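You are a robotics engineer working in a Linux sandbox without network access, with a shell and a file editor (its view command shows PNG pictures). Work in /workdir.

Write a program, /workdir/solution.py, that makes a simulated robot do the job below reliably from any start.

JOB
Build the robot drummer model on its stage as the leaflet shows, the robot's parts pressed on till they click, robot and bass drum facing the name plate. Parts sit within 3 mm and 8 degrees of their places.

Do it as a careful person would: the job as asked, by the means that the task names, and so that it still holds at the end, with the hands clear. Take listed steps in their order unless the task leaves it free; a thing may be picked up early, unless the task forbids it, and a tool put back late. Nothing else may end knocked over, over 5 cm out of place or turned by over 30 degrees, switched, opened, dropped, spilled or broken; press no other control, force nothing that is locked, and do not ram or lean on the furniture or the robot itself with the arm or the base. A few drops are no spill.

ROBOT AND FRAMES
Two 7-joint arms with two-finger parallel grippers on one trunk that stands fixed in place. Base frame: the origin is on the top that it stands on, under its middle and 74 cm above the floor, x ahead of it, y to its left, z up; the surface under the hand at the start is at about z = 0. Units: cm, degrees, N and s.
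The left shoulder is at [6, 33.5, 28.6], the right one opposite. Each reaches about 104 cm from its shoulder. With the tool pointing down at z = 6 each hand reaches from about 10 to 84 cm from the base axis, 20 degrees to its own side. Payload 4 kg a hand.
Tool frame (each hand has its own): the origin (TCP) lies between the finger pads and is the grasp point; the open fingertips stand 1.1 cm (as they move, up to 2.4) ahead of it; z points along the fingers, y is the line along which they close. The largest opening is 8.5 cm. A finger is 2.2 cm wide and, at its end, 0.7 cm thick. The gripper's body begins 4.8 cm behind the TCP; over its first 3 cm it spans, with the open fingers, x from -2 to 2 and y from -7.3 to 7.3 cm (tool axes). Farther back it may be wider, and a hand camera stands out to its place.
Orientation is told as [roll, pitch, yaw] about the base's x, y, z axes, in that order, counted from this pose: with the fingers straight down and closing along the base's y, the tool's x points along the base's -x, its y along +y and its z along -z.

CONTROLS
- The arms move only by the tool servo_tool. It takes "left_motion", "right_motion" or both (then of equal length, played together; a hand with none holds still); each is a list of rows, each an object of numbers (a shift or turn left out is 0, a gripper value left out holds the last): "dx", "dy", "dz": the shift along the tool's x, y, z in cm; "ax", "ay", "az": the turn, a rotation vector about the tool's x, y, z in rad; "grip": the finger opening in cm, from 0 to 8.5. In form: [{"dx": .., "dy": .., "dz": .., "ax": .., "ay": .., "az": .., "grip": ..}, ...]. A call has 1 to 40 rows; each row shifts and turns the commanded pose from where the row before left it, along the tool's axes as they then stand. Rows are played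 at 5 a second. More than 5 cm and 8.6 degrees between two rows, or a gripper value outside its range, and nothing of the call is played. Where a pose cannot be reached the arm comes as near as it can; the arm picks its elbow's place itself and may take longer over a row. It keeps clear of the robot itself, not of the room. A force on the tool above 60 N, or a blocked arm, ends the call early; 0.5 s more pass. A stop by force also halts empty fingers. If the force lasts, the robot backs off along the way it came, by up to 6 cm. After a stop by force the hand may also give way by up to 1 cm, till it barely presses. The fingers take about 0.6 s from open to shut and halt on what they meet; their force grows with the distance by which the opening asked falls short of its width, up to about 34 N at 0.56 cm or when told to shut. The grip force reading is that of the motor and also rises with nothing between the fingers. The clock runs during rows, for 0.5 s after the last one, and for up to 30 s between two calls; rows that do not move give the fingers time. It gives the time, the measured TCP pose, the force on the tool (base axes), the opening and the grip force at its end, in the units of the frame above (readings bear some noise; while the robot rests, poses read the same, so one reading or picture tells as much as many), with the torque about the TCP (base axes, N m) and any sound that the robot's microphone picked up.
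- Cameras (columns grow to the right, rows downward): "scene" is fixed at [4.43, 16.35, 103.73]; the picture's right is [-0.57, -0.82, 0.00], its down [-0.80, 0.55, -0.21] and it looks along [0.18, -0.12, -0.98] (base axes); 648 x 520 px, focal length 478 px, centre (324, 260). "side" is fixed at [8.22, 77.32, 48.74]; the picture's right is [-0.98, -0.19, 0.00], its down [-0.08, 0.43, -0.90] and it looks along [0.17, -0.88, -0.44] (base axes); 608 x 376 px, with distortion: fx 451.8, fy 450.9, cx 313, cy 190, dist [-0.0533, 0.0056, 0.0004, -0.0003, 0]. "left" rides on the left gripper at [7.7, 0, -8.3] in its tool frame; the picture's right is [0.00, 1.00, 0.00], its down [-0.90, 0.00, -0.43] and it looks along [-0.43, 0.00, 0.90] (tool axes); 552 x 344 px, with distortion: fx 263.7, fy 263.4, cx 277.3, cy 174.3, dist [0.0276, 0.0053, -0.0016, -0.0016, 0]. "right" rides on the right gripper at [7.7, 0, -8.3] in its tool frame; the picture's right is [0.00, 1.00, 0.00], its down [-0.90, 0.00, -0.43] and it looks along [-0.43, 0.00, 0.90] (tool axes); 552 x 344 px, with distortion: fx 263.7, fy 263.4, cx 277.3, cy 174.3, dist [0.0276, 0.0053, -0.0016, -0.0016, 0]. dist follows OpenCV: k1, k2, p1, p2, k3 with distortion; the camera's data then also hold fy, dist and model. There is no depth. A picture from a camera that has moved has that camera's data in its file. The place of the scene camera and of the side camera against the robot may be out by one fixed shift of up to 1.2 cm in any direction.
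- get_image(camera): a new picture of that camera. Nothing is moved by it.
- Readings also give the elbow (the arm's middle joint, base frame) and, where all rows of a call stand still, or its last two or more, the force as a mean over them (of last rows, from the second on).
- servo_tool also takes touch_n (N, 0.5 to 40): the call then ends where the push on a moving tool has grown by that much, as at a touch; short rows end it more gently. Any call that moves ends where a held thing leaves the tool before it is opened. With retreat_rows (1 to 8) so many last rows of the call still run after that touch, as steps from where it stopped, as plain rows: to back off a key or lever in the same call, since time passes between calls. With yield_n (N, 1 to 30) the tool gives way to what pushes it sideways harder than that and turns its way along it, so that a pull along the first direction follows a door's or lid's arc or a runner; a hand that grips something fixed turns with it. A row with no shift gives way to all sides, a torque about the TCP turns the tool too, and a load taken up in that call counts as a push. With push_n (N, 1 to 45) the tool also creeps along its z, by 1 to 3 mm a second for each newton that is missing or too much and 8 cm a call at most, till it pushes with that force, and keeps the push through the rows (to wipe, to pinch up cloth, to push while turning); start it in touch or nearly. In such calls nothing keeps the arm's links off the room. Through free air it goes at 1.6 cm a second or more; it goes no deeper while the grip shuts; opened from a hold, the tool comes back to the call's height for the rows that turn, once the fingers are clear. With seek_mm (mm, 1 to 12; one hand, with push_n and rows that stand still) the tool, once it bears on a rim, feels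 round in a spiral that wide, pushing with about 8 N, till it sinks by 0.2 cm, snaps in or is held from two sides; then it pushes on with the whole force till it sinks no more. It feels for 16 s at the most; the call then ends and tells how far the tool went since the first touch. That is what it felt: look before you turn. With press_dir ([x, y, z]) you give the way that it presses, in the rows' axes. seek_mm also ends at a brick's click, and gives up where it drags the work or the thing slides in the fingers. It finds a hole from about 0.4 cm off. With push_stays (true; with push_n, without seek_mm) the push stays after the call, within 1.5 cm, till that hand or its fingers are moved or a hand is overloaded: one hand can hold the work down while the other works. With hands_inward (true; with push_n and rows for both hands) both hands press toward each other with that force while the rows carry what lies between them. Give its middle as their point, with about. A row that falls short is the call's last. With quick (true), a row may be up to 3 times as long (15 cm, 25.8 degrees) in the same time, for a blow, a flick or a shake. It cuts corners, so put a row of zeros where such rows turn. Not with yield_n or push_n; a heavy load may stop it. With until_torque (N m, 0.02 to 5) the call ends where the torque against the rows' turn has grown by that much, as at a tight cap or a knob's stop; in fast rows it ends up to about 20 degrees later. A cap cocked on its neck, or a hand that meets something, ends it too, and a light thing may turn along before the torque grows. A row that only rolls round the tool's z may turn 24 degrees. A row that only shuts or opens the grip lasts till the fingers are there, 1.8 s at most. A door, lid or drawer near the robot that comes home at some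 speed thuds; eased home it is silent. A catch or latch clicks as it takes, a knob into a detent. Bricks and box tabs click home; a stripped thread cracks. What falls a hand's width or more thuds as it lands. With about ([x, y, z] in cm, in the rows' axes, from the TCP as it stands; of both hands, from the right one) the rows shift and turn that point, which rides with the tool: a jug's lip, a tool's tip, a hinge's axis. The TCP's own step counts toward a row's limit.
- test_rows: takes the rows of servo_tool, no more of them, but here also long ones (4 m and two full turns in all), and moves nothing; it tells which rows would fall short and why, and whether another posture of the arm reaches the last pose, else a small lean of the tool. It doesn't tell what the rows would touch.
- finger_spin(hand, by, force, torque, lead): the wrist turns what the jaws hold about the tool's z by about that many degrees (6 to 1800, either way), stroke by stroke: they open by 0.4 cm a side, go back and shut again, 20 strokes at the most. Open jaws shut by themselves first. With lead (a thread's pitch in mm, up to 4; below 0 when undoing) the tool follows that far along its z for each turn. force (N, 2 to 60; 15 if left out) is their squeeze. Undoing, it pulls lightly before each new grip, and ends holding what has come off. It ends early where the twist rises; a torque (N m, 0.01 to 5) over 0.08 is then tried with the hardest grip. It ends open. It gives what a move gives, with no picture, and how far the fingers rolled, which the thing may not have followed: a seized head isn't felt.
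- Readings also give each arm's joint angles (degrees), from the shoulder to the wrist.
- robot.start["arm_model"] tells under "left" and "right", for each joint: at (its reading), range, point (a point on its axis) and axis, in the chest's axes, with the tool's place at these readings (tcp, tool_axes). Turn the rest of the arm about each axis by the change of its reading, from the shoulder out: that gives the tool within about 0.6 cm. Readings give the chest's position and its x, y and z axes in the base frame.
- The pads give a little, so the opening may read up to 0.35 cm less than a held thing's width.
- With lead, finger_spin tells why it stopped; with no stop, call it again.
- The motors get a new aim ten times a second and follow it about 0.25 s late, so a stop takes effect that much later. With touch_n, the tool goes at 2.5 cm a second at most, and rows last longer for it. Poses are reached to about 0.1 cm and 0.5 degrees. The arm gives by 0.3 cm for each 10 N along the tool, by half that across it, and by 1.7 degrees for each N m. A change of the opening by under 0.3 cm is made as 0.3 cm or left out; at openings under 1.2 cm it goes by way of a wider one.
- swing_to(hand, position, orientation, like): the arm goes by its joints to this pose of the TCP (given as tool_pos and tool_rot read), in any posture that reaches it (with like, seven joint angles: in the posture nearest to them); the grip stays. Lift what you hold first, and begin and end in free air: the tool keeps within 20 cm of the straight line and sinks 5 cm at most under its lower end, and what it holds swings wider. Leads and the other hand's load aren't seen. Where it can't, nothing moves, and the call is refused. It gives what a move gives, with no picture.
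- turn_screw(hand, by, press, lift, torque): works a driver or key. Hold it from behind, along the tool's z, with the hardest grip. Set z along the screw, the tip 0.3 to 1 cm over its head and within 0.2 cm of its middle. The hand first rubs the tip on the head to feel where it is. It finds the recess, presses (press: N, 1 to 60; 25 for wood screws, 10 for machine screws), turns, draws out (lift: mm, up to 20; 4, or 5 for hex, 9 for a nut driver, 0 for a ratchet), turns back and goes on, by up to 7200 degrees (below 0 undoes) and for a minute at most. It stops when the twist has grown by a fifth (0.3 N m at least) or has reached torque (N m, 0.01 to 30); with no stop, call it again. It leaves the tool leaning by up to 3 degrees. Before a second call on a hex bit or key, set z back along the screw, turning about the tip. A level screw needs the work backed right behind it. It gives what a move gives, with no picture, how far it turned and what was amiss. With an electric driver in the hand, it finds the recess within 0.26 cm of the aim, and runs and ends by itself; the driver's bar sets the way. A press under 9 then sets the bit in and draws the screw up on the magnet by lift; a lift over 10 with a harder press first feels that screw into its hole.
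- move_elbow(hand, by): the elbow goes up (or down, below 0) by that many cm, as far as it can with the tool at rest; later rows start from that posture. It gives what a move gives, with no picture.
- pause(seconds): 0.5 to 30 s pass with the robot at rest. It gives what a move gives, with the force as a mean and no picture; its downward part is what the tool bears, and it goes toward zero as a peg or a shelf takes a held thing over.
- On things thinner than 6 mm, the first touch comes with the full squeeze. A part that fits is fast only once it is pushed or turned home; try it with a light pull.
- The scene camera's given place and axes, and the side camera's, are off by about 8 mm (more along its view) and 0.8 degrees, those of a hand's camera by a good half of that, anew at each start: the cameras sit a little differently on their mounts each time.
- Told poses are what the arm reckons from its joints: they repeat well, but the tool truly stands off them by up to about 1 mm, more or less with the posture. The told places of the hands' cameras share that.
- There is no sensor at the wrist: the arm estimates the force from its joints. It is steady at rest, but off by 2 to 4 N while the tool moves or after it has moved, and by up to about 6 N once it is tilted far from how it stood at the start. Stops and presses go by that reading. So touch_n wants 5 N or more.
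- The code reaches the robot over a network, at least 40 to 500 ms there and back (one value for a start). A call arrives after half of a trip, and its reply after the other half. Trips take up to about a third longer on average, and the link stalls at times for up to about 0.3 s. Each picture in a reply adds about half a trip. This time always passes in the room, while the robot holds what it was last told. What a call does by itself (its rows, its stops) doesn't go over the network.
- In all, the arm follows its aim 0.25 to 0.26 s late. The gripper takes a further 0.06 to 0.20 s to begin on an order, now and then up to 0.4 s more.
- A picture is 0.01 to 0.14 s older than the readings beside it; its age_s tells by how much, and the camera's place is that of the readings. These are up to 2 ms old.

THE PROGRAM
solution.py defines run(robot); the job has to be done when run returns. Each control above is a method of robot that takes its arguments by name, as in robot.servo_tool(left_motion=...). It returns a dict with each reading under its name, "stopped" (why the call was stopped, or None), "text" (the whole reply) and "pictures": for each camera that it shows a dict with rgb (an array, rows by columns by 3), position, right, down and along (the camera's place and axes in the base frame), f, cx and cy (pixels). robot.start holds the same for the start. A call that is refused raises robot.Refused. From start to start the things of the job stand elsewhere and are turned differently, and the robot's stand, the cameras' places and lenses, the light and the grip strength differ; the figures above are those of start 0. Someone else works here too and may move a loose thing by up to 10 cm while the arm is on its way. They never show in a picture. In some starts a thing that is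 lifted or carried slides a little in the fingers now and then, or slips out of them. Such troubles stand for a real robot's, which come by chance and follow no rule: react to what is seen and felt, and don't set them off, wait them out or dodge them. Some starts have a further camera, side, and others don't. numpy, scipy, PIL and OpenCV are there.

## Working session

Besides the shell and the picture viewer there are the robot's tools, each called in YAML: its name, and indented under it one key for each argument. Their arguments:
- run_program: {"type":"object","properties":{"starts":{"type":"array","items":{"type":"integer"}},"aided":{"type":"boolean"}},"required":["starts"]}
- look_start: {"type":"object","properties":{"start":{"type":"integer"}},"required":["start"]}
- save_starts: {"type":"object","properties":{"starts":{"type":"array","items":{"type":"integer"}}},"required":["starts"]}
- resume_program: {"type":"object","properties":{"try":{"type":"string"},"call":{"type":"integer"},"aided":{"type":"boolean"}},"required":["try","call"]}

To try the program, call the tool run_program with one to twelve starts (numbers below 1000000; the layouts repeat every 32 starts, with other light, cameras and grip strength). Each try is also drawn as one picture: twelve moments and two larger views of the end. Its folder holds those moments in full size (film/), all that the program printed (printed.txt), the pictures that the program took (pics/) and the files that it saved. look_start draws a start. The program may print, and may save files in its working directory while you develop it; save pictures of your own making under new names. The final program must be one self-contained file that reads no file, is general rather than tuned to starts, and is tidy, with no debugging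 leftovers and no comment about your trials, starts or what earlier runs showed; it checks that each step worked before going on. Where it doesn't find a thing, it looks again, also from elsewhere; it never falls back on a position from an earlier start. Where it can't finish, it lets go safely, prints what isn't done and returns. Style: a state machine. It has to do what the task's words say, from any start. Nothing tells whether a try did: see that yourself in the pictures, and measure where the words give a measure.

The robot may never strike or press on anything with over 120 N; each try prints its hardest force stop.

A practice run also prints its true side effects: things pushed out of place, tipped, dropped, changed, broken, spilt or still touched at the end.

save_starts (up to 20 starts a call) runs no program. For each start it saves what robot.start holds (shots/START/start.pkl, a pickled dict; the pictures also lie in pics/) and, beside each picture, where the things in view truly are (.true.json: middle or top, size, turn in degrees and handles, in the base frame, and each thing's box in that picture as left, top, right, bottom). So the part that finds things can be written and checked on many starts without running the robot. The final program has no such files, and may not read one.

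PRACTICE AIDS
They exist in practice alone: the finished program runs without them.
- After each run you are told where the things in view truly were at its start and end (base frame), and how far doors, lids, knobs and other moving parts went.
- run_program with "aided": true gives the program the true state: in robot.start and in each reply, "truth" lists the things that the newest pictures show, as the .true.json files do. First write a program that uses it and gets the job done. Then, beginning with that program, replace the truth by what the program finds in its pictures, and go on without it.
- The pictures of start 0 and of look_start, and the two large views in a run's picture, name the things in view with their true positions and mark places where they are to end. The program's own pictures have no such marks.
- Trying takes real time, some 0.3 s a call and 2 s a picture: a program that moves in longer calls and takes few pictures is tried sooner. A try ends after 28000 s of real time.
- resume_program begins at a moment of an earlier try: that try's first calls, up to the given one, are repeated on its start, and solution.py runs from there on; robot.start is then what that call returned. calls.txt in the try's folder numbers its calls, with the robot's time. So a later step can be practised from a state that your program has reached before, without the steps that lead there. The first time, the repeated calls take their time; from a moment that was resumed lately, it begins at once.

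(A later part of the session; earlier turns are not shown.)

run_program:
  starts: [19,20,22,23,26,27]

```text
start 19: the program ran to its end; ended at 1103 s after 556 calls; force stops 0; side effects: none; picture: runs/027_start19/film.png
truly, at the start (base frame, cm): model stage middle [37.3, -2.5, 2.2], turned -90.0 degrees; model bass drum middle [42.8, 17.5, 5.3], turned -90.0 degrees; small model tom middle [23.9, 3.8, 2.3], turned 62.0 degrees; large model tom middle [19.3, 30.1, 2.7], turned 119.0 degrees; model floor tom middle [43.3, 30.0, 3.5], turned -90.0 degrees; model snare drum middle [13.8, 5.6, 2.5], turned -59.0 degrees; model cymbal stand middle [33.3, 14.5, 6.3], turned -90.0 degrees; large model cymbal middle [11.1, 15.0, 0.8], turned -117.0 degrees; model cymbal stand middle [54.2, -16.5, 4.9], turned -107.0 degrees; small model cymbal middle [13.0, -3.3, 0.8], turned 160.0 degrees; seated robot legs middle [43.3, -35.5, 3.7], turned -90.0 degrees; robot torso middle [43.8, -27.0, 3.6], turned -90.0 degrees; robot arm middle [28.2, -21.5, 2.4], turned -90.0 degrees; robot arm middle [19.3, -27.2, 1.5], turned -148.0 degrees; robot head middle [24.1, -36.6, 2.2], turned 124.0 degrees; drummer leaflet middle [63.2, -2.5, 13.3], turned -90.0 degrees
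truly, at the end (base frame, cm): model stage middle [37.3, -2.5, 2.2], turned -90.0 degrees; model bass drum middle [32.1, -2.5, 6.9], turned -91.0 degrees; small model tom middle [32.1, -5.2, 11.7], turned 101.0 degrees; large model tom middle [32.1, 0.0, 12.1], turned 158.0 degrees; model floor tom middle [40.2, 4.1, 5.1], turned 50.0 degrees; model snare drum middle [40.1, -9.1, 5.0], turned -39.0 degrees; model cymbal stand middle [32.2, 7.3, 7.9], turned -30.0 degrees; large model cymbal middle [32.2, 7.2, 13.1], turned -17.0 degrees; model cymbal stand middle [32.1, -12.3, 7.9], turned 70.0 degrees; small model cymbal middle [32.2, -12.3, 13.1], turned 160.0 degrees; seated robot legs middle [41.7, -2.5, 5.3], turned -90.0 degrees; robot torso middle [43.1, -2.5, 9.8], turned -90.0 degrees; robot arm middle [40.5, 0.7, 11.0], turned -90.0 degrees; robot arm middle [40.5, -5.8, 11.0], turned -89.0 degrees; robot head middle [43.1, -2.5, 12.8], turned -90.0 degrees; teal band t-shirt middle [37.8, 56.9, 3.6], its own corners (two of the hem, then the upper outer ends) [[37.3, 64.8, 0.5], [38.1, 57.6, 0.5], [27.9, 52.0, 0.5], [45.4, 62.4, 0.5]], the middle of its top edge [35.4, 48.5, 0.9], 21% lying open
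truly, parts that move: cooler swing button slides from 0 (shut) to 1 (open) mm: -0 at the start, -0 to -0 on the way, -0 at the end; cooler cool button slides from 0 (shut) to 1 (open) mm: -0 at the start, -0 to -0 on the way, -0 at the end
The drummer is built.
clock 1103 setbacks 0

start 20: the program ran to its end; ended at 1170 s after 575 calls; force stops 0; side effects: none; picture: runs/027_start20/film.png
truly, at the start (base frame, cm): model stage middle [32.3, -7.5, 2.2], turned -90.0 degrees; model bass drum middle [37.8, 12.5, 5.3], turned -90.0 degrees; small model tom middle [14.2, 13.6, 2.3], turned -102.0 degrees; large model tom middle [15.9, 28.1, 2.7], turned -123.0 degrees; model floor tom middle [38.3, 25.0, 3.5], turned -90.0 degrees; model snare drum middle [28.3, 18.5, 3.4], turned -90.0 degrees; model cymbal stand middle [28.3, 9.5, 6.3], turned -90.0 degrees; large model cymbal middle [15.7, -0.1, 1.7], turned -60.0 degrees; model cymbal stand middle [34.0, -23.7, 6.3], turned -80.0 degrees; small model cymbal middle [9.3, -19.1, 0.8], turned 102.0 degrees; seated robot legs middle [38.4, -40.5, 3.7], turned -90.0 degrees; robot torso middle [38.8, -32.0, 3.6], turned -90.0 degrees; robot arm middle [23.2, -26.5, 2.4], turned -90.0 degrees; robot arm middle [23.2, -34.0, 2.4], turned -90.0 degrees; robot head middle [12.9, -27.8, 1.9], turned 36.0 degrees; drummer leaflet middle [58.0, -9.8, 13.3], turned -92.0 degrees
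truly, at the end (base frame, cm): model stage middle [32.3, -7.6, 2.2], turned -90.0 degrees; model bass drum middle [27.1, -7.6, 6.9], turned -92.0 degrees; small model tom middle [27.1, -10.2, 11.7], turned -2.0 degrees; large model tom middle [27.2, -5.0, 12.1], turned -62.0 degrees; model floor tom middle [35.2, -1.0, 5.1], turned 110.0 degrees; model snare drum middle [35.1, -14.1, 5.0], turned -110.0 degrees; model cymbal stand middle [27.2, 2.2, 7.9], turned -30.0 degrees; large model cymbal middle [27.2, 2.2, 13.1], turned -41.0 degrees; model cymbal stand middle [27.1, -17.3, 7.9], turned -100.0 degrees; small model cymbal middle [27.1, -17.4, 13.1], turned 102.0 degrees; seated robot legs middle [36.7, -7.6, 5.3], turned -91.0 degrees; robot torso middle [38.1, -7.6, 9.8], turned -90.0 degrees; robot arm middle [35.6, -4.3, 11.0], turned -91.0 degrees; robot arm middle [35.5, -10.8, 11.0], turned -90.0 degrees; robot head middle [38.1, -7.6, 12.8], turned -90.0 degrees; teal band t-shirt middle [32.7, 51.9, 3.6], its own corners (two of the hem, then the upper outer ends) [[32.3, 59.8, 0.5], [33.1, 52.6, 0.5], [22.9, 47.0, 0.5], [40.4, 57.4, 0.5]], the middle of its top edge [30.4, 43.5, 0.9], 21% lying open
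truly, parts that move: cooler swing button slides from 0 (shut) to 1 (open) mm: -0 at the start, -0 to -0 on the way, -0 at the end
The drummer is built.
clock 1170 setbacks 0

start 22: the program ran to its end; ended at 1104 s after 511 calls; force stops 0; side effects: none; picture: runs/027_start22/film.png
truly, at the start (base frame, cm): model stage middle [37.3, -2.5, 2.2], turned -90.0 degrees; model bass drum middle [42.8, 17.5, 5.3], turned -90.0 degrees; small model tom middle [22.0, 18.8, 2.3], turned -126.0 degrees; large model tom middle [22.6, 31.5, 2.7], turned -171.0 degrees; model floor tom middle [43.3, 30.0, 3.5], turned -90.0 degrees; model snare drum middle [14.1, 18.9, 2.5], turned 52.0 degrees; model cymbal stand middle [33.3, 14.5, 6.3], turned -90.0 degrees; large model cymbal middle [21.1, 2.3, 1.7], turned -94.0 degrees; model cymbal stand middle [45.3, -19.5, 6.3], turned -90.0 degrees; small model cymbal middle [13.0, -8.4, 0.8], turned -58.0 degrees; seated robot legs middle [43.4, -35.5, 3.7], turned -90.0 degrees; robot torso middle [43.8, -27.0, 3.6], turned -90.0 degrees; robot arm middle [18.1, -23.1, 1.4], turned 180.0 degrees; robot arm middle [28.2, -29.0, 2.4], turned -90.0 degrees; robot head middle [28.3, -36.5, 2.2], turned -90.0 degrees; drummer leaflet middle [62.2, -1.7, 13.3], turned -92.0 degrees
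truly, at the end (base frame, cm): model stage middle [37.5, -2.2, 2.2], turned -89.0 degrees; model bass drum middle [32.3, -2.3, 6.9], turned -89.0 degrees; small model tom middle [32.4, -4.9, 11.7], turned -6.0 degrees; large model tom middle [32.3, 0.3, 12.1], turned -111.0 degrees; model floor tom middle [40.2, 4.4, 5.1], turned 31.0 degrees; model snare drum middle [40.4, -8.8, 5.0], turned -87.0 degrees; model cymbal stand middle [32.2, 7.5, 7.9], turned -31.0 degrees; large model cymbal middle [32.2, 7.5, 13.1], turned -54.0 degrees; model cymbal stand middle [32.4, -12.1, 7.9], turned -90.0 degrees; small model cymbal middle [32.4, -12.0, 13.1], turned -78.0 degrees; seated robot legs middle [41.8, -2.2, 5.3], turned -89.0 degrees; robot torso middle [43.3, -2.1, 9.8], turned -89.0 degrees; robot arm middle [40.6, 1.0, 11.0], turned -89.0 degrees; robot arm middle [40.7, -5.4, 11.0], turned -89.0 degrees; robot head middle [43.3, -2.1, 12.8], turned -89.0 degrees; teal band t-shirt middle [37.7, 56.9, 3.6], its own corners (two of the hem, then the upper outer ends) [[37.3, 64.8, 0.5], [38.1, 57.6, 0.5], [27.9, 52.0, 0.5], [45.4, 62.4, 0.5]], the middle of its top edge [35.4, 48.5, 0.9], 21% lying open
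The drummer is built.
clock 1104 setbacks 0

start 23: the program ran to its end; ended at 1188 s after 536 calls; force stops 0; side effects: none; picture: runs/027_start23/film.png
truly, at the start (base frame, cm): model stage middle [37.3, -2.5, 2.2], turned -90.0 degrees; model bass drum middle [42.8, 17.5, 5.3], turned -90.0 degrees; small model tom middle [20.7, 3.2, 2.3], turned -111.0 degrees; large model tom middle [19.6, 30.6, 2.7], turned -74.0 degrees; model floor tom middle [43.3, 30.0, 3.5], turned -90.0 degrees; model snare drum middle [12.0, 5.6, 2.5], turned 37.0 degrees; model cymbal stand middle [35.5, 13.2, 6.3], turned -122.0 degrees; large model cymbal middle [19.0, 22.4, 1.7], turned 6.0 degrees; model cymbal stand middle [38.2, -18.2, 6.3], turned 24.0 degrees; small model cymbal middle [18.1, -6.8, 1.5], turned -108.0 degrees; seated robot legs middle [43.3, -35.5, 3.7], turned -90.0 degrees; robot torso middle [51.1, -28.9, 2.0], turned -80.0 degrees; robot arm middle [18.5, -29.6, 1.4], turned 180.0 degrees; robot arm middle [26.3, -44.0, 1.5], turned -74.0 degrees; robot head middle [19.3, -22.1, 2.2], turned 18.0 degrees; drummer leaflet middle [63.2, -2.5, 13.3], turned -90.0 degrees
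truly, at the end (base frame, cm): model stage middle [37.4, -2.6, 2.2], turned -90.0 degrees; model bass drum middle [32.2, -2.5, 6.9], turned -90.0 degrees; small model tom middle [32.1, -5.2, 11.7], turned -150.0 degrees; large model tom middle [32.2, 0.0, 12.1], turned -34.0 degrees; model floor tom middle [40.2, 4.1, 5.1], turned 51.0 degrees; model snare drum middle [40.2, -9.1, 5.0], turned -43.0 degrees; model cymbal stand middle [32.2, 7.2, 7.9], turned -42.0 degrees; large model cymbal middle [32.2, 7.2, 13.1], turned 66.0 degrees; model cymbal stand middle [32.2, -12.3, 7.9], turned 65.0 degrees; small model cymbal middle [32.2, -12.3, 13.1], turned -148.0 degrees; seated robot legs middle [41.7, -2.6, 5.3], turned -90.0 degrees; robot torso middle [43.2, -2.6, 9.8], turned -90.0 degrees; robot arm middle [40.6, 0.6, 11.0], turned -90.0 degrees; robot arm middle [40.6, -5.8, 11.0], turned -90.0 degrees; robot head middle [43.2, -2.6, 12.8], turned -90.0 degrees; teal band t-shirt middle [37.8, 56.9, 3.6], its own corners (two of the hem, then the upper outer ends) [[37.3, 64.8, 0.5], [38.1, 57.6, 0.5], [27.9, 52.0, 0.5], [45.4, 62.4, 0.5]], the middle of its top edge [35.4, 48.5, 0.9], 21% lying open
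PICK, legs: it is not where it was
The drummer is built.
clock 1188 setbacks 1

start 26: the program ran to its end; ended at 1152 s after 531 calls; force stops 0; side effects: none; picture: runs/027_start26/film.png
truly, at the start (base frame, cm): model stage middle [37.3, 2.5, 2.2], turned -90.0 degrees; model bass drum middle [42.8, 22.5, 5.3], turned -90.0 degrees; small model tom middle [21.8, 14.0, 2.3], turned -7.0 degrees; large model tom middle [18.9, 37.5, 2.7], turned -102.0 degrees; model floor tom middle [43.3, 35.0, 3.5], turned -90.0 degrees; model snare drum middle [11.6, 9.4, 2.5], turned -12.0 degrees; model cymbal stand middle [48.1, 17.9, 6.3], turned 0.0 degrees; large model cymbal middle [4.3, 18.5, 0.8], turned -30.0 degrees; model cymbal stand middle [45.3, -14.5, 6.3], turned -90.0 degrees; small model cymbal middle [18.2, -0.2, 1.5], turned -92.0 degrees; seated robot legs middle [43.3, -30.5, 3.7], turned -90.0 degrees; robot torso middle [43.8, -22.0, 3.6], turned -90.0 degrees; robot arm middle [28.2, -16.5, 2.4], turned -90.0 degrees; robot arm middle [21.4, -21.7, 1.5], turned -72.0 degrees; robot head middle [29.8, -38.4, 1.7], turned 145.0 degrees; green project board middle [34.3, 2.5, 0.5], turned -90.0 degrees
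truly, at the end (base frame, cm): model stage middle [37.4, 2.5, 2.2], turned -90.0 degrees; model bass drum middle [32.2, 2.5, 6.9], turned -89.0 degrees; small model tom middle [32.2, -0.1, 11.7], turned -46.0 degrees; large model tom middle [32.2, 5.1, 12.1], turned -81.0 degrees; model floor tom middle [40.1, 9.1, 5.1], turned -70.0 degrees; model snare drum middle [40.2, -4.1, 5.0], turned -112.0 degrees; model cymbal stand middle [32.2, 12.3, 7.9], turned -20.0 degrees; large model cymbal middle [32.2, 12.3, 13.1], turned -70.0 degrees; model cymbal stand middle [32.2, -7.3, 7.9], turned -90.0 degrees; small model cymbal middle [32.2, -7.3, 13.1], turned -153.0 degrees; seated robot legs middle [41.7, 2.5, 5.3], turned -90.0 degrees; robot torso middle [43.2, 2.5, 9.8], turned -90.0 degrees; robot arm middle [40.6, 5.7, 11.0], turned -90.0 degrees; robot arm middle [40.6, -0.7, 11.0], turned -90.0 degrees; robot head middle [43.2, 2.5, 12.8], turned -90.0 degrees; cooler swing button middle [42.7, -61.9, 2.0], slid to -0.0 (shut 0.0, open 0.1)
truly, parts that move: cooler swing button slides from 0 (shut) to 1 (open) mm: -0 at the start, -0 to -0 on the way, -0 at the end
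The drummer is built.
clock 1152 setbacks 0

start 27: the program ran to its end; ended at 1076 s after 512 calls; force stops 0; side effects: none; picture: runs/027_start27/film.png
truly, at the start (base frame, cm): model stage middle [37.3, -2.5, 2.2], turned -90.0 degrees; model bass drum middle [42.8, 17.5, 5.3], turned -90.0 degrees; small model tom middle [12.1, 4.7, 1.4], turned 96.0 degrees; large model tom middle [14.8, 36.6, 1.8], turned -147.0 degrees; model floor tom middle [43.3, 30.0, 3.5], turned -90.0 degrees; model snare drum middle [33.3, 23.5, 3.4], turned -90.0 degrees; model cymbal stand middle [33.3, 14.5, 6.3], turned -90.0 degrees; large model cymbal middle [16.7, 12.8, 1.3], turned 45.0 degrees; model cymbal stand middle [54.4, -8.2, 5.0], turned 99.0 degrees; small model cymbal middle [21.6, -5.9, 1.7], turned -178.0 degrees; seated robot legs middle [43.3, -35.5, 3.7], turned -90.0 degrees; robot torso middle [43.8, -27.0, 3.6], turned -90.0 degrees; robot arm middle [28.2, -21.5, 2.4], turned -90.0 degrees; robot arm middle [23.9, -27.5, 1.5], turned -129.0 degrees; robot head middle [25.0, -43.3, 1.7], turned -50.0 degrees; green project board middle [34.3, -2.5, 0.5], turned -90.0 degrees
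truly, at the end (base frame, cm): model stage middle [37.4, -2.5, 2.2], turned -90.0 degrees; model bass drum middle [32.2, -2.5, 6.9], turned -90.0 degrees; small model tom middle [32.2, -5.1, 11.7], turned 59.0 degrees; large model tom middle [32.2, 0.1, 12.1], turned -107.0 degrees; model floor tom middle [40.2, 4.1, 5.1], turned 50.0 degrees; model snare drum middle [40.2, -9.1, 5.0], turned 153.0 degrees; model cymbal stand middle [32.2, 7.3, 7.9], turned -110.0 degrees; large model cymbal middle [32.3, 7.3, 13.1], turned 6.0 degrees; model cymbal stand middle [32.2, -12.3, 7.9], turned -98.0 degrees; small model cymbal middle [32.2, -12.2, 13.1], turned 162.0 degrees; seated robot legs middle [41.7, -2.5, 5.3], turned -90.0 degrees; robot torso middle [43.2, -2.5, 9.8], turned -90.0 degrees; robot arm middle [40.6, 0.7, 11.0], turned -90.0 degrees; robot arm middle [40.6, -5.7, 11.0], turned -90.0 degrees; robot head middle [43.2, -2.5, 12.8], turned -90.0 degrees; teal band t-shirt middle [37.8, 56.9, 3.6], its own corners (two of the hem, then the upper outer ends) [[37.3, 64.8, 0.5], [38.1, 57.6, 0.5], [27.9, 52.0, 0.5], [45.4, 62.4, 0.5]], the middle of its top edge [35.4, 48.5, 0.9], 21% lying open
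The drummer is built.
clock 1076 setbacks 0
```

run_program:
  starts: [28,29,30,31,14,16]

```text
start 28: the program ran to its end; ended at 1187 s after 575 calls; force stops 0; side effects: none; picture: runs/028_start28/film.png
truly, at the start (base frame, cm): model stage middle [37.3, -2.5, 2.2], turned -90.0 degrees; model bass drum middle [42.8, 17.5, 5.3], turned -90.0 degrees; small model tom middle [22.1, 15.2, 2.3], turned -139.0 degrees; large model tom middle [24.8, 30.5, 2.7], turned -90.0 degrees; model floor tom middle [43.3, 30.0, 3.5], turned -90.0 degrees; model snare drum middle [16.5, 2.7, 1.9], turned 85.0 degrees; model cymbal stand middle [33.3, 14.5, 6.3], turned -90.0 degrees; large model cymbal middle [12.7, 11.3, 0.8], turned -18.0 degrees; model cymbal stand middle [54.3, -22.3, 4.8], turned -29.0 degrees; small model cymbal middle [13.1, -4.7, 0.8], turned -168.0 degrees; seated robot legs middle [43.4, -35.5, 3.7], turned -90.0 degrees; robot torso middle [43.8, -27.0, 3.6], turned -90.0 degrees; robot arm middle [28.2, -21.5, 2.4], turned -90.0 degrees; robot arm middle [18.3, -27.1, 1.4], turned -167.0 degrees; robot head middle [25.0, -43.5, 1.3], turned 178.0 degrees; drummer leaflet middle [63.4, -5.8, 13.3], turned -89.0 degrees
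truly, at the end (base frame, cm): model stage middle [37.4, -2.5, 2.2], turned -90.0 degrees; model bass drum middle [32.2, -2.5, 6.9], turned -91.0 degrees; small model tom middle [32.1, -5.1, 11.7], turned -17.0 degrees; large model tom middle [32.2, 0.1, 12.1], turned -30.0 degrees; model floor tom middle [40.2, 4.1, 5.1], turned 49.0 degrees; model snare drum middle [40.2, -9.1, 5.0], turned -117.0 degrees; model cymbal stand middle [32.2, 7.3, 7.9], turned -110.0 degrees; large model cymbal middle [32.2, 7.3, 13.1], turned 63.0 degrees; model cymbal stand middle [32.2, -12.3, 7.9], turned 159.0 degrees; small model cymbal middle [32.2, -12.3, 13.1], turned -167.0 degrees; seated robot legs middle [41.7, -2.5, 5.3], turned -90.0 degrees; robot torso middle [43.2, -2.5, 9.8], turned -91.0 degrees; robot arm middle [40.6, 0.7, 11.0], turned -90.0 degrees; robot arm middle [40.5, -5.7, 11.0], turned -91.0 degrees; robot head middle [43.2, -2.5, 12.8], turned -90.0 degrees; teal band t-shirt middle [37.7, 56.9, 3.6], its own corners (two of the hem, then the upper outer ends) [[37.3, 64.8, 0.5], [38.1, 57.6, 0.5], [27.9, 52.0, 0.5], [45.4, 62.4, 0.5]], the middle of its top edge [35.4, 48.5, 0.9], 21% lying open
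truly, parts that move: seventh cooler louvre turns from 0 (shut) to 35 (open) degrees: 0 at the start, 0 to 0 on the way, 0 at the end; cooler cool button slides from 0 (shut) to 1 (open) mm: -0 at the start, -0 to -0 on the way, -0 at the end
The drummer is built.
clock 1187 setbacks 0

start 29: the program ran to its end; ended at 1286 s after 591 calls; force stops 0; side effects: none; picture: runs/028_start29/film.png
truly, at the start (base frame, cm): model stage middle [37.3, -2.5, 2.2], turned -90.0 degrees; model bass drum middle [42.8, 17.5, 5.3], turned -90.0 degrees; small model tom middle [23.3, 13.6, 2.3], turned -50.0 degrees; large model tom middle [14.6, 34.2, 2.0], turned 90.0 degrees; model floor tom middle [43.3, 30.0, 3.5], turned -90.0 degrees; model snare drum middle [10.9, 16.7, 2.5], turned 104.0 degrees; model cymbal stand middle [33.3, 14.5, 6.3], turned -90.0 degrees; large model cymbal middle [12.5, 2.4, 0.8], turned -162.0 degrees; model cymbal stand middle [45.3, -19.5, 6.3], turned -90.0 degrees; small model cymbal middle [14.6, -10.1, 0.8], turned 143.0 degrees; seated robot legs middle [43.4, -35.5, 3.7], turned -90.0 degrees; robot torso middle [43.8, -27.0, 3.6], turned -90.0 degrees; robot arm middle [28.2, -21.5, 2.4], turned -90.0 degrees; robot arm middle [20.3, -29.8, 1.5], turned -98.0 degrees; robot head middle [29.5, -43.4, 1.7], turned 111.0 degrees; drummer leaflet middle [61.0, -4.0, 13.3], turned -90.0 degrees
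truly, at the end (base frame, cm): model stage middle [37.4, -2.5, 2.2], turned -90.0 degrees; model bass drum middle [32.2, -2.5, 6.9], turned -90.0 degrees; small model tom middle [32.2, -5.0, 11.7], turned 69.0 degrees; large model tom middle [32.2, 0.1, 12.1], turned 41.0 degrees; model floor tom middle [40.2, 4.2, 5.1], turned -51.0 degrees; model snare drum middle [40.1, -9.0, 5.0], turned 25.0 degrees; model cymbal stand middle [32.2, 7.4, 7.9], turned -10.0 degrees; large model cymbal middle [32.2, 7.3, 13.1], turned -142.0 degrees; model cymbal stand middle [32.2, -12.2, 7.9], turned -110.0 degrees; small model cymbal middle [32.1, -12.2, 13.1], turned 123.0 degrees; seated robot legs middle [41.7, -2.5, 5.3], turned -90.0 degrees; robot torso middle [43.2, -2.5, 9.8], turned -90.0 degrees; robot arm middle [40.6, -5.7, 11.0], turned -90.0 degrees; robot arm middle [40.5, 0.7, 11.0], turned -90.0 degrees; robot head middle [43.2, -2.5, 12.8], turned -89.0 degrees; teal band t-shirt middle [37.7, 56.9, 3.6], its own corners (two of the hem, then the upper outer ends) [[37.3, 64.8, 0.5], [38.1, 57.6, 0.5], [27.9, 52.0, 0.5], [45.4, 62.4, 0.5]], the middle of its top edge [35.4, 48.5, 0.9], 21% lying open
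truly, parts that move: cooler swing button slides from 0 (shut) to 1 (open) mm: -0 at the start, -0 to -0 on the way, -0 at the end
PICK, right arm: it is not where it was
The drummer is built.
clock 1286 setbacks 1

start 30: the program ran to its end; ended at 1083 s after 548 calls; force stops 0; side effects: none; picture: runs/028_start30/film.png
truly, at the start (base frame, cm): model stage middle [37.3, -2.5, 2.2], turned -90.0 degrees; model bass drum middle [42.8, 17.5, 5.3], turned -90.0 degrees; small model tom middle [11.1, 2.9, 1.4], turned 27.0 degrees; large model tom middle [21.7, 35.4, 2.7], turned -142.0 degrees; model floor tom middle [43.3, 30.0, 3.5], turned -90.0 degrees; model snare drum middle [23.0, 13.6, 3.4], turned -67.0 degrees; model cymbal stand middle [33.3, 14.5, 6.3], turned -90.0 degrees; large model cymbal middle [6.9, 14.3, 0.8], turned 11.0 degrees; model cymbal stand middle [54.1, -8.4, 4.8], turned -6.0 degrees; small model cymbal middle [23.1, -8.1, 1.7], turned 30.0 degrees; seated robot legs middle [43.3, -35.5, 3.7], turned -90.0 degrees; robot torso middle [43.8, -27.0, 3.6], turned -90.0 degrees; robot arm middle [28.2, -21.5, 2.4], turned -90.0 degrees; robot arm middle [28.2, -29.0, 2.4], turned -90.0 degrees; robot head middle [14.8, -28.0, 1.3], turned -117.0 degrees; drummer leaflet middle [63.3, -0.6, 13.3], turned -89.0 degrees
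truly, at the end (base frame, cm): model stage middle [37.4, -2.5, 2.2], turned -90.0 degrees; model bass drum middle [32.2, -2.5, 6.9], turned -90.0 degrees; small model tom middle [32.2, -5.1, 11.7], turned -53.0 degrees; large model tom middle [32.1, 0.1, 12.1], turned -122.0 degrees; model floor tom middle [40.2, 4.1, 5.1], turned -30.0 degrees; model snare drum middle [40.2, -9.1, 5.0], turned -87.0 degrees; model cymbal stand middle [32.2, 7.3, 7.9], turned -130.0 degrees; large model cymbal middle [32.2, 7.3, 13.1], turned -29.0 degrees; model cymbal stand middle [32.2, -12.3, 7.9], turned 176.0 degrees; small model cymbal middle [32.3, -12.3, 13.1], turned 5.0 degrees; seated robot legs middle [41.7, -2.5, 5.3], turned -90.0 degrees; robot torso middle [43.2, -2.5, 9.8], turned -91.0 degrees; robot arm middle [40.6, 0.8, 11.0], turned -91.0 degrees; robot arm middle [40.6, -5.6, 11.0], turned -91.0 degrees; robot head middle [43.2, -2.5, 12.8], turned -91.0 degrees; teal band t-shirt middle [37.8, 56.9, 3.6], its own corners (two of the hem, then the upper outer ends) [[37.3, 64.8, 0.5], [38.1, 57.6, 0.5], [27.9, 52.0, 0.5], [45.4, 62.4, 0.5]], the middle of its top edge [35.4, 48.5, 0.9], 21% lying open
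The drummer is built.
clock 1083 setbacks 0

start 31: the program ran to its end; ended at 1137 s after 587 calls; force stops 0; side effects: none; picture: runs/028_start31/film.png
truly, at the start (base frame, cm): model stage middle [37.3, -2.5, 2.2], turned -90.0 degrees; model bass drum middle [42.8, 17.5, 5.3], turned -90.0 degrees; small model tom middle [12.5, 19.5, 1.4], turned -116.0 degrees; large model tom middle [22.2, 30.9, 2.7], turned -177.0 degrees; model floor tom middle [43.3, 30.0, 3.5], turned -90.0 degrees; model snare drum middle [12.6, 9.5, 2.5], turned -163.0 degrees; model cymbal stand middle [33.3, 14.5, 6.3], turned -90.0 degrees; large model cymbal middle [22.9, 6.0, 1.7], turned -90.0 degrees; model cymbal stand middle [35.7, -18.2, 6.3], turned -176.0 degrees; small model cymbal middle [20.1, -16.4, 1.7], turned -179.0 degrees; seated robot legs middle [43.3, -35.5, 3.7], turned -90.0 degrees; robot torso middle [43.8, -27.0, 3.6], turned -90.0 degrees; robot arm middle [28.2, -21.5, 2.4], turned -90.0 degrees; robot arm middle [24.0, -40.8, 1.5], turned -104.0 degrees; robot head middle [20.1, -25.7, 2.2], turned -89.0 degrees; drummer leaflet middle [62.9, 0.7, 13.3], turned -93.0 degrees
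truly, at the end (base frame, cm): model stage middle [37.4, -2.5, 2.2], turned -90.0 degrees; model bass drum middle [32.2, -2.5, 6.9], turned -89.0 degrees; small model tom middle [32.2, -5.1, 11.7], turned -12.0 degrees; large model tom middle [32.1, 0.1, 12.1], turned -138.0 degrees; model floor tom middle [40.2, 4.1, 5.1], turned 70.0 degrees; model snare drum middle [40.2, -9.1, 5.0], turned -123.0 degrees; model cymbal stand middle [32.2, 7.3, 7.9], turned -30.0 degrees; large model cymbal middle [32.2, 7.3, 13.1], turned -33.0 degrees; model cymbal stand middle [32.1, -12.3, 7.9], turned -136.0 degrees; small model cymbal middle [32.2, -12.3, 13.1], turned 159.0 degrees; seated robot legs middle [41.7, -2.5, 5.3], turned -90.0 degrees; robot torso middle [43.2, -2.5, 9.8], turned -90.0 degrees; robot arm middle [40.6, 0.7, 11.0], turned -90.0 degrees; robot arm middle [40.6, -5.7, 11.0], turned -90.0 degrees; robot head middle [43.2, -2.5, 12.8], turned -91.0 degrees; teal band t-shirt middle [37.7, 56.9, 3.6], its own corners (two of the hem, then the upper outer ends) [[37.3, 64.8, 0.5], [38.1, 57.6, 0.5], [27.9, 52.0, 0.5], [45.4, 62.4, 0.5]], the middle of its top edge [35.4, 48.5, 0.9], 21% lying open
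truly, parts that move: seventh cooler louvre turns from 0 (shut) to 35 (open) degrees: 0 at the start, 0 to 0 on the way, 0 at the end; cooler swing button slides from 0 (shut) to 1 (open) mm: -0 at the start, -0 to -0 on the way, -0 at the end
PASS_ON, small tom: the left arm was stopped: stopped in row 3 (left hand): the held thing left the tool; the commanded pose is now the measured one
The drummer is built.
clock 1136 setbacks 1

start 14: the program ran to its end; ended at 1211 s after 538 calls; force stops 0; side effects: none; picture: runs/028_start14/film.png
truly, at the start (base frame, cm): model stage middle [37.3, -2.5, 2.2], turned -90.0 degrees; model bass drum middle [42.8, 17.5, 5.3], turned -90.0 degrees; small model tom middle [13.8, 4.0, 1.4], turned -123.0 degrees; large model tom middle [24.5, 40.6, 2.0], turned 179.0 degrees; model floor tom middle [43.3, 30.0, 3.5], turned -90.0 degrees; model snare drum middle [33.3, 23.5, 3.4], turned -90.0 degrees; model cymbal stand middle [33.3, 14.5, 6.3], turned -90.0 degrees; large model cymbal middle [20.6, 21.5, 1.7], turned 56.0 degrees; model cymbal stand middle [45.3, -19.5, 6.3], turned -90.0 degrees; small model cymbal middle [13.1, -7.0, 0.8], turned 16.0 degrees; seated robot legs middle [43.4, -35.5, 3.7], turned -90.0 degrees; robot torso middle [43.8, -27.0, 3.6], turned -90.0 degrees; robot arm middle [28.2, -21.5, 2.4], turned -90.0 degrees; robot arm middle [28.2, -29.0, 2.4], turned -90.0 degrees; robot head middle [21.0, -29.3, 2.2], turned -10.0 degrees; drummer leaflet middle [63.3, -4.4, 13.3], turned -89.0 degrees
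truly, at the end (base frame, cm): model stage middle [37.4, -2.5, 2.2], turned -90.0 degrees; model bass drum middle [32.2, -2.5, 6.9], turned -92.0 degrees; small model tom middle [32.1, -5.0, 11.7], turned -143.0 degrees; large model tom middle [32.3, 0.1, 12.1], turned 174.0 degrees; model floor tom middle [40.2, 4.0, 5.1], turned 50.0 degrees; model snare drum middle [40.2, -9.1, 5.0], turned 170.0 degrees; model cymbal stand middle [32.2, 7.3, 7.9], turned -130.0 degrees; large model cymbal middle [32.3, 7.3, 13.1], turned 116.0 degrees; model cymbal stand middle [32.1, -12.3, 7.9], turned -71.0 degrees; small model cymbal middle [32.1, -12.3, 13.1], turned 16.0 degrees; seated robot legs middle [41.7, -2.5, 5.3], turned -90.0 degrees; robot torso middle [43.2, -2.5, 9.8], turned -90.0 degrees; robot arm middle [40.6, 0.7, 11.0], turned -90.0 degrees; robot arm middle [40.6, -5.7, 11.0], turned -90.0 degrees; robot head middle [43.2, -2.5, 12.8], turned -89.0 degrees; teal band t-shirt middle [37.7, 56.9, 3.6], its own corners (two of the hem, then the upper outer ends) [[37.3, 64.8, 0.5], [38.1, 57.6, 0.5], [27.9, 52.0, 0.5], [45.4, 62.4, 0.5]], the middle of its top edge [35.4, 48.5, 0.9], 21% lying open
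The drummer is built.
clock 1211 setbacks 0

start 16: the program ran to its end; ended at 1150 s after 580 calls; force stops 0; side effects: none; picture: runs/028_start16/film.png
truly, at the start (base frame, cm): model stage middle [37.3, -2.5, 2.2], turned -90.0 degrees; model bass drum middle [42.8, 17.5, 5.3], turned -90.0 degrees; small model tom middle [13.0, 6.0, 1.4], turned -83.0 degrees; large model tom middle [21.8, 34.1, 2.7], turned -146.0 degrees; model floor tom middle [43.3, 30.0, 3.5], turned -90.0 degrees; model snare drum middle [5.6, 9.1, 2.5], turned 168.0 degrees; model cymbal stand middle [49.6, 2.3, 6.3], turned -175.0 degrees; large model cymbal middle [20.0, 2.0, 1.7], turned 113.0 degrees; model cymbal stand middle [45.3, -19.5, 6.3], turned -90.0 degrees; small model cymbal middle [19.2, -14.4, 1.7], turned -69.0 degrees; seated robot legs middle [43.4, -35.5, 3.7], turned -90.0 degrees; robot torso middle [43.8, -27.0, 3.6], turned -90.0 degrees; robot arm middle [28.2, -21.5, 2.4], turned -90.0 degrees; robot arm middle [31.6, -43.7, 0.6], turned 10.0 degrees; robot head middle [19.3, -24.6, 2.2], turned 55.0 degrees; green project board middle [34.3, -2.5, 0.5], turned -90.0 degrees
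truly, at the end (base frame, cm): model stage middle [37.4, -2.5, 2.2], turned -90.0 degrees; model bass drum middle [32.2, -2.5, 6.9], turned -90.0 degrees; small model tom middle [32.2, -5.0, 11.7], turned -83.0 degrees; large model tom middle [32.2, 0.1, 12.1], turned -126.0 degrees; model floor tom middle [40.2, 4.1, 5.1], turned 51.0 degrees; model snare drum middle [40.1, -9.1, 5.0], turned 28.0 degrees; model cymbal stand middle [32.2, 7.3, 7.9], turned 165.0 degrees; large model cymbal middle [32.2, 7.3, 13.1], turned 153.0 degrees; model cymbal stand middle [32.1, -12.3, 7.9], turned -90.0 degrees; small model cymbal middle [32.1, -12.3, 13.1], turned -89.0 degrees; seated robot legs middle [41.7, -2.5, 5.3], turned -90.0 degrees; robot torso middle [43.1, -2.5, 9.8], turned -90.0 degrees; robot arm middle [40.6, 0.7, 11.0], turned -90.0 degrees; robot arm middle [40.6, -5.7, 11.0], turned -90.0 degrees; robot head middle [43.1, -2.5, 12.8], turned -90.0 degrees; teal band t-shirt middle [37.7, 56.9, 3.6], its own corners (two of the hem, then the upper outer ends) [[37.3, 64.8, 0.5], [38.1, 57.6, 0.5], [27.9, 52.0, 0.5], [45.4, 62.4, 0.5]], the middle of its top edge [35.4, 48.5, 0.9], 21% lying open
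truly, parts that move: cooler swing button slides from 0 (shut) to 1 (open) mm: -0 at the start, -0 to -0 on the way, -0 at the end
The drummer is built.
clock 1150 setbacks 0
```

```bash
cd /workdir; python3 dev/sm.py '02[78]_start*' | grep -v -E "^ *[0-9]+ #[0-9]+ [a-z' ]+: f(i+)? P\([lr] [0-9./]+ t[0-9]+\) c (PASS\([lr] [0-9./]+ t[0-9]+\) c )?L\.\.\.? S( h-?[0-9.]+)?( p[0-9]+\*?>-?[0-9.]+)+ k( pr p28\* k)?$" | grep -v -E "SURVEY$|REVIEW FINISH$" | cut -c1-220
```

```text
== 027_start19
 214 #99 right arm: f P(r 1.21/1.20 t10) c L.. S h0.74 L.. S h0.76 L.. S h0.77 L.. S h0.91 L.. S h0.10 p8>0.01 k pr p28* k
 777 #394 small tom: f P(r 2.94/3.00 t2) c~ L.. S h0.06 p8>0.02 k
1103 #556 0 131.316: END
== 027_start20
 395 #192 head: fi P(l 2.58/2.65 t33) c PASS SET_DOWN h-10.60 fiiii P(l 3.81/3.80 t10) c L.. S h0.63 p12>0.39 p28*>-0.16 k
 763 #366 large tom: f P(r 3.94/4.00 t15) c L.. S h0.83 p12>0.73 L.. S h-0.06 p8>-0.09 k
 870 #420 small tom: f P(r 2.96/3.00 t16) c~~ L.. S p8>-0.12 k
1040 #508 large cym: f P(l 1.29/1.30 t16) c~ L.. S h-0.04 p8>-0.04 k
1090 #537 small cym: f P(r 1.29/1.30 t30) c~~ L.. S h0.02 p8>-0.01 k
1170 #575 0 142.155: END
== 027_start22
 416 #169 left arm: f P(r 1.19/1.20 t20) c L.. S h0.74 L.. S h0.12 p8>0.10 k pr p28* k
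 673 #308 bass drum: f P(l 4.01/4.00 t1) c~~ L.. S h0.02 p8>0.00 k
 875 #411 small cymstand: f P(r 1.19/1.20 t15) c~ L.. S h0.08 p8>0.07 k
1104 #511 0 133.899: END
== 027_start23
 104 #47 legs: f P !! it is not where it was#50  fiii P(r 3.60/3.60 t10) c L.. S h0.13 p28*>-0.00 k
1188 #536 1 121.498: END
== 027_start26
 739 #343 small tom: f P(l 2.99/3.00 t16) c L.. S h0.88 p12>0.82 L.. S h0.84 p12>-0.03 p8>-0.04 k
1152 #531 0 134.986: END
== 027_start27
 293 #136 left arm: f P(r 1.65/1.55 t27) c PASS(l 1.20/1.20 t31) c L.. S h0.81 L.. S h0.10 p8>0.07 k pr p28* k
 478 #235 snare dru: f P(l 4.37/4.40 t15) c~~ L.. S p8>-0.04 k
1076 #512 0 131.142: END
== 028_start14
 330 #136 left arm: f P(r 1.19/1.20 t20) c L.. S h0.92 L.. S h0.79 L.. S h0.86 L.. S h0.89 L.. S h0.13 p8>0.05 k pr p28* k
1211 #538 0 119.035: END
== 028_start16
 295 #118 right arm: f P(r 1.21/1.20 t10) c L.. S h0.77 L.. S h0.81 L.. S h0.91 L.. S h0.89 L.. S h0.12 p8>0.10 k pr p28* k
 390 #192 left arm: fii P(r-lean 1.68/1.55 t12) c PASS(l 1.21/1.20 t69) c L.. S h0.17 p8>0.14 k pr p28* k
1150 #580 0 118.224: END
== 028_start28
 344 #154 left arm: fii P(r 1.61/1.55 t34) c PASS(l 1.20/1.20 t28) c L.. S h0.73 L.. S h0.10 p8>0.08 k pr p28* k
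 736 #344 bass drum: f P(l 4.01/4.00 t1) c L.. S h1.01 p12>0.98 L.. S h0.08 p8>0.06 k
 904 #437 large cymstand: f P(l 1.20/1.20 t15) c~~ L.. S h0.05 p8>0.04 k
1187 #575 0 127.917: END
== 028_start29
 250 #102 right arm: f P !! it is not where it was#106  fiii P(l 1.51/1.50 t10) c PASS SET_DOWN h-8.57 f P(l 1.60/1.55 t7) c PASS(r 1.21/1.20 t78) c L.. S h0.16 p8>0.15 k pr p32* k
 841 #377 large tom: f P(l 2.01/2.00 t48) c PASS(r 4.00/4.00 t43) c L..... S h-0.05 p8>-0.09 k
1286 #591 1 121.741: END
== 028_start30
 225 #98 right arm: f P(r 1.18/1.20 t10) c L.. S h0.74 L.. S h0.79 L.. S h0.78 L.. S h0.88 L.. S h0.11 p8>0.07 k pr p28* k
 798 #420 small cymstand: fii P(r 1.18/1.20 t10) c L.. S h0.96 p12>0.94 L.. S h0.12 p8>0.10 k
1083 #548 0 124.719: END
== 028_start31
 704 #365 small tom: f P(l 2.01/2.00 t30) c PASS h3.46 !! the left arm was stopped: stopped in #378  fii P(l 1.89/2.00 t46) c PASS(r 2.96/3.00 t85) c L.. S h0.89 p12>0.84 L.. S h-0.04 p8>-0.05 k
1136 #587 1 124.584: END
```

View /workdir/runs/028_start31/film.png

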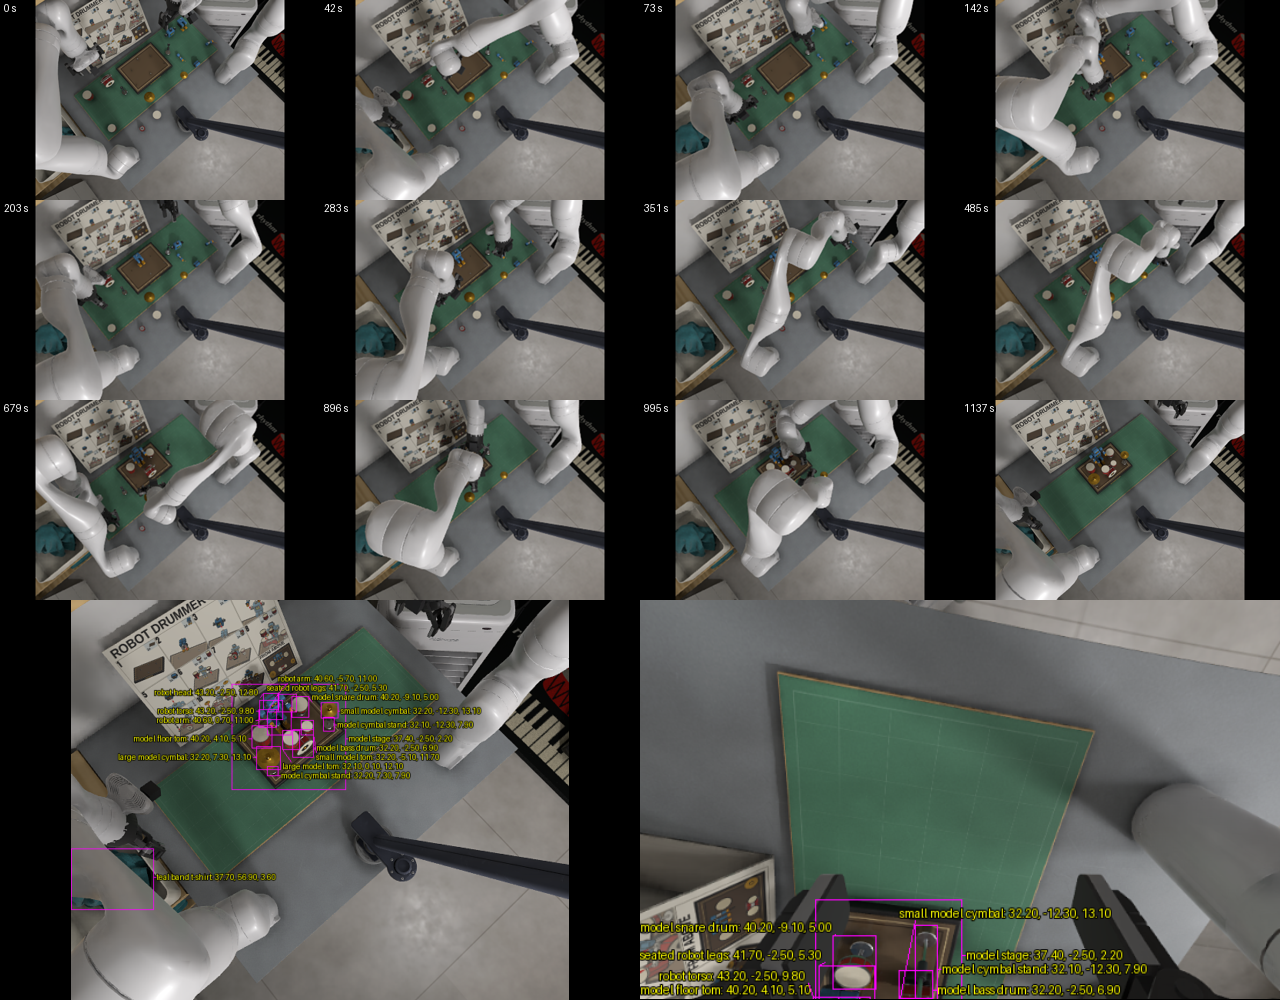

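```bash
cd /workdir; cat dev/bias.py; python3 dev/bias.py '02[678]_start*' | cut -c1-200; awk -F'#' '{split($2,a," "); if (a[1]>=104 && a[1]<=160) print}' runs/028_start30/log.txt | grep -v "load True" | cut -c1-170 | head -60
```

```text
import sys,re,glob,collections,numpy as np
np.set_printoptions(precision=2,suppress=True,linewidth=200)
D=collections.defaultdict(lambda:collections.defaultdict(list));M=collections.defaultdict(list)
for pat in sys.argv[1:]:
  for d in sorted(glob.glob(f'/workdir/runs/{pat}')):
    st=None
    for l in open(d+'/log.txt'):
        m=re.match(r'\s*(\d+) #(\d+) ([A-Z_]+) (.*?) ?(left|right)?$',l.rstrip('\n'))
        if m:
            if m.group(3)=='SEAT': M[m.group(4)].append(0)
            if m.group(3)=='CHECK' and st=='SEAT': M[m.group(4)][-1]=1
            st,part=m.group(3,4);continue
        if ' measure ' in l and st in('CHECK','SEAT'):
            v=[np.array(x.split(),float) for x in re.findall(r'\[([^\]]*)\]',l)]
            if len(v)>2 and abs(v[2][2])<.3: D[part][st].append(v[2])
for p,d in D.items():
    print('%-21s'%p,'hits %d/%d'%(sum(M[p]),len(M[p])),*['%s %s ±%s'%(s[0],np.median(v,0)[:3],np.std(v,0)[:3]) for s,v in d.items()],np.median(d['CHECK'],0)[3:])
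legs                  hits 18/18 S [-0.01  0.02  0.01] ±[0.01 0.02 0.01] C [-0.01  0.01  0.03] ±[0.01 0.01 0.01] [-0.12  0.07 -0.16]
torso                 hits 18/18 S [ 0.   -0.02 -0.01] ±[0.01 0.01 0.02] C [ 0.   -0.01 -0.01] ±[0.01 0.01 0.02] [ 0.31 -0.48  0.13]
right arm             hits 18/35 S [ 0.   -0.01  0.1 ] ±[0.02 0.03 0.02] C [0.   0.   0.07] ±[0.01 0.02 0.07] [1.91 0.19 0.04]
left arm              hits 18/26 S [ 0.02 -0.02  0.11] ±[0.02 0.03 0.02] C [ 0.   -0.01  0.07] ±[0.01 0.02 0.08] [ 1.58 -0.03 -0.05]
head                  hits 18/18 S [-0.01  0.03  0.06] ±[0.04 0.03 0.04] C [ 0.   -0.01  0.08] ±[0.03 0.02 0.03] [-0.11  0.23 -0.03]
snare drum            hits 18/18 S [-0.01 -0.01  0.  ] ±[0.03 0.03 0.02] C [ 0.01  0.   -0.01] ±[0.03 0.02 0.02] [-0.03 -0.01  0.  ]
floor tom             hits 18/20 S [ 0.    0.01 -0.03] ±[0.03 0.02 0.02] C [-0.01  0.01 -0.05] ±[0.03 0.02 0.02] [-0.06 -0.08  0.  ]
bass drum             hits 18/19 S [0.02 0.04 0.08] ±[0.04 0.02 0.03] C [0.   0.04 0.04] ±[0.03 0.03 0.02] [0.21 0.28 0.09]
large tom             hits 18/19 S [ 0.01 -0.01 -0.06] ±[0.06 0.05 0.02] C [ 0.01 -0.01 -0.06] ±[0.05 0.04 0.01] [-0.03  0.    0.  ]
small tom             hits 18/21 S [ 0.    0.01 -0.03] ±[0.05 0.04 0.03] C [ 0.    0.   -0.05] ±[0.03 0.03 0.02] [-0.16  0.    0.  ]
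large cymbal's stand  hits 19/19 S [-0.01  0.    0.03] ±[0.02 0.02 0.05] C [-0.01 -0.01  0.01] ±[0.02 0.03 0.03] [0.07 0.01 0.  ]
small cymbal's stand  hits 18/19 S [0.01 0.   0.04] ±[0.03 0.02 0.03] C [0.   0.   0.01] ±[0.03 0.02 0.03] [-0.07  0.01  0.  ]
large cymbal          hits 19/19 S [ 0.01  0.03 -0.05] ±[0.03 0.05 0.02] C [ 0.    0.02 -0.02] ±[0.02 0.02 0.02] [0.   0.07 0.  ]
small cymbal          hits 18/18 S [ 0.    0.01 -0.04] ±[0.02 0.02 0.02] C [-0.01  0.02 -0.02] ±[0.02 0.02 0.02] [-0.12 -0.01  0.  ]
 245 #105    grip right at [ 30.77 -21.53   0.89] g [ 0.   -2.49  2.96] [ 0.   -0.17 -0.98] w 1.18/1.20 tilt 10
 247 #106 CARRY right arm right
 260 #109    watch [-21.16  -0.01  14.36] own [ 6.22  0.07 13.41]
 260 #109 LINE_UP right arm right
 260 #111    measure 2 [0.8  0.67 0.6 ] stage [-0.04  0.03  0.01] [ 0.1   0.04  3.5   0.99 -0.41  0.2 ] [ 0.   -0.01  0.01  0.33  0.06 -0.4 ]
 264 #115    measure 2 [0.81 0.7  0.55] stage [ 0.01 -0.   -0.01] [-0.02 -0.02  1.31 -0.28  0.04  0.09] [-0.01 -0.    0.02  0.24  0.03 -0.78]
 264 #115 SEAT right arm right
 268 #117    stop right row 7 (r [40.68  0.77 13.18] [-0.8  0.1  1. ] h 0.74
 270 #118 LINE_UP right arm right
 270 #120    measure 2 [0.79 0.7  0.6 ] stage [-0.   -0.01  0.01] [-0.04  0.05  2.79  0.25  0.3  -0.09] [-0.   -0.01  0.01  0.32 -0.   -0.59]
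 273 #124    measure 2 [0.81 0.69 0.54] stage [-0.01  0.01  0.  ] [ 0.01 -0.06  1.29 -0.69  0.    0.16] [-0.01 -0.    0.02  0.22  0.04 -0.76]
 273 #124 SEAT right arm right
 278 #126    stop right row 7 (r [40.68  0.81 13.2 ] [ 0.1 -0.4  1.4] h 0.79
 279 #127 LINE_UP right arm right
 279 #129    measure 2 [0.8  0.7  0.59] stage [ 0.01 -0.    0.  ] [-0.03  0.04  2.81  0.39  0.27 -0.  ] [-0.01 -0.01  0.01  0.27 -0.   -0.57]
 283 #133    measure 2 [0.8  0.68 0.54] stage [-0.    0.01  0.01] [-0.02 -0.02  1.2  -0.39 -0.25  0.18] [-0.   -0.    0.02  0.25 -0.01 -0.74]
 283 #133 SEAT right arm right
 287 #135    stop right row 8 (r [40.66  0.64 13.18] [-0.6  0.2 -0.2] h 0.78
 289 #136 LINE_UP right arm right
 289 #138    measure 2 [0.8  0.68 0.58] stage [ 0.01 -0.   -0.01] [0.16 0.08 2.78 0.75 0.4  0.08] [-0.   -0.01  0.01  0.27  0.01 -0.52]
 293 #142    measure 2 [0.81 0.69 0.55] stage [-0.01  0.01 -0.02] [-0.02  0.04  1.24  0.08 -0.33  0.48] [-0.01 -0.    0.02  0.26  0.05 -0.72]
 293 #142 SEAT right arm right
 297 #144    stop right row 7 (r [40.8   0.86 13.29] [-1.  -0.9  0.2] h 0.88
 298 #145 LINE_UP right arm right
 298 #147    measure 2 [0.79 0.71 0.58] stage [ 0.01 -0.01  0.  ] [-0.17  0.13  2.86  0.22  0.32 -0.07] [-0.   -0.01  0.01  0.25 -0.01 -0.6 ]
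 302 #151    measure 2 [0.81 0.7  0.53] stage [-0.01 -0.01  0.  ] [-0.04 -0.06  1.31 -0.49 -0.24  0.02] [-0.01  0.    0.02  0.27 -0.01 -0.7 ]
 302 #151 SEAT right arm right
 308 #153    stop right row 12 ( [40.6   0.7  12.49] [ 0.5 -1.2  1. ] h 0.11
 309 #154    push (8,) {} [-0.01  0.05 -0.05]  [ 0.2 -1.7  7.8] h 0.07
 309 #156    measure 2 [0.82 0.68 0.55] stage [-0.  0.  0.] [-0.02 -0.06  0.08  1.14  0.36 -0.03] [-0.02  0.    0.02  0.26 -0.04 -0.8 ]
 314 #158 CHECK right arm right
 314 #160    measure 2 [0.78 0.68 0.58] stage [ 0.01 -0.   -0.  ] [-0.02  0.    0.11  3.78  1.1  -0.25] [-0.01 -0.01  0.02  0.26 -0.   -0.33]
 314 #160 PRESS right arm right
```

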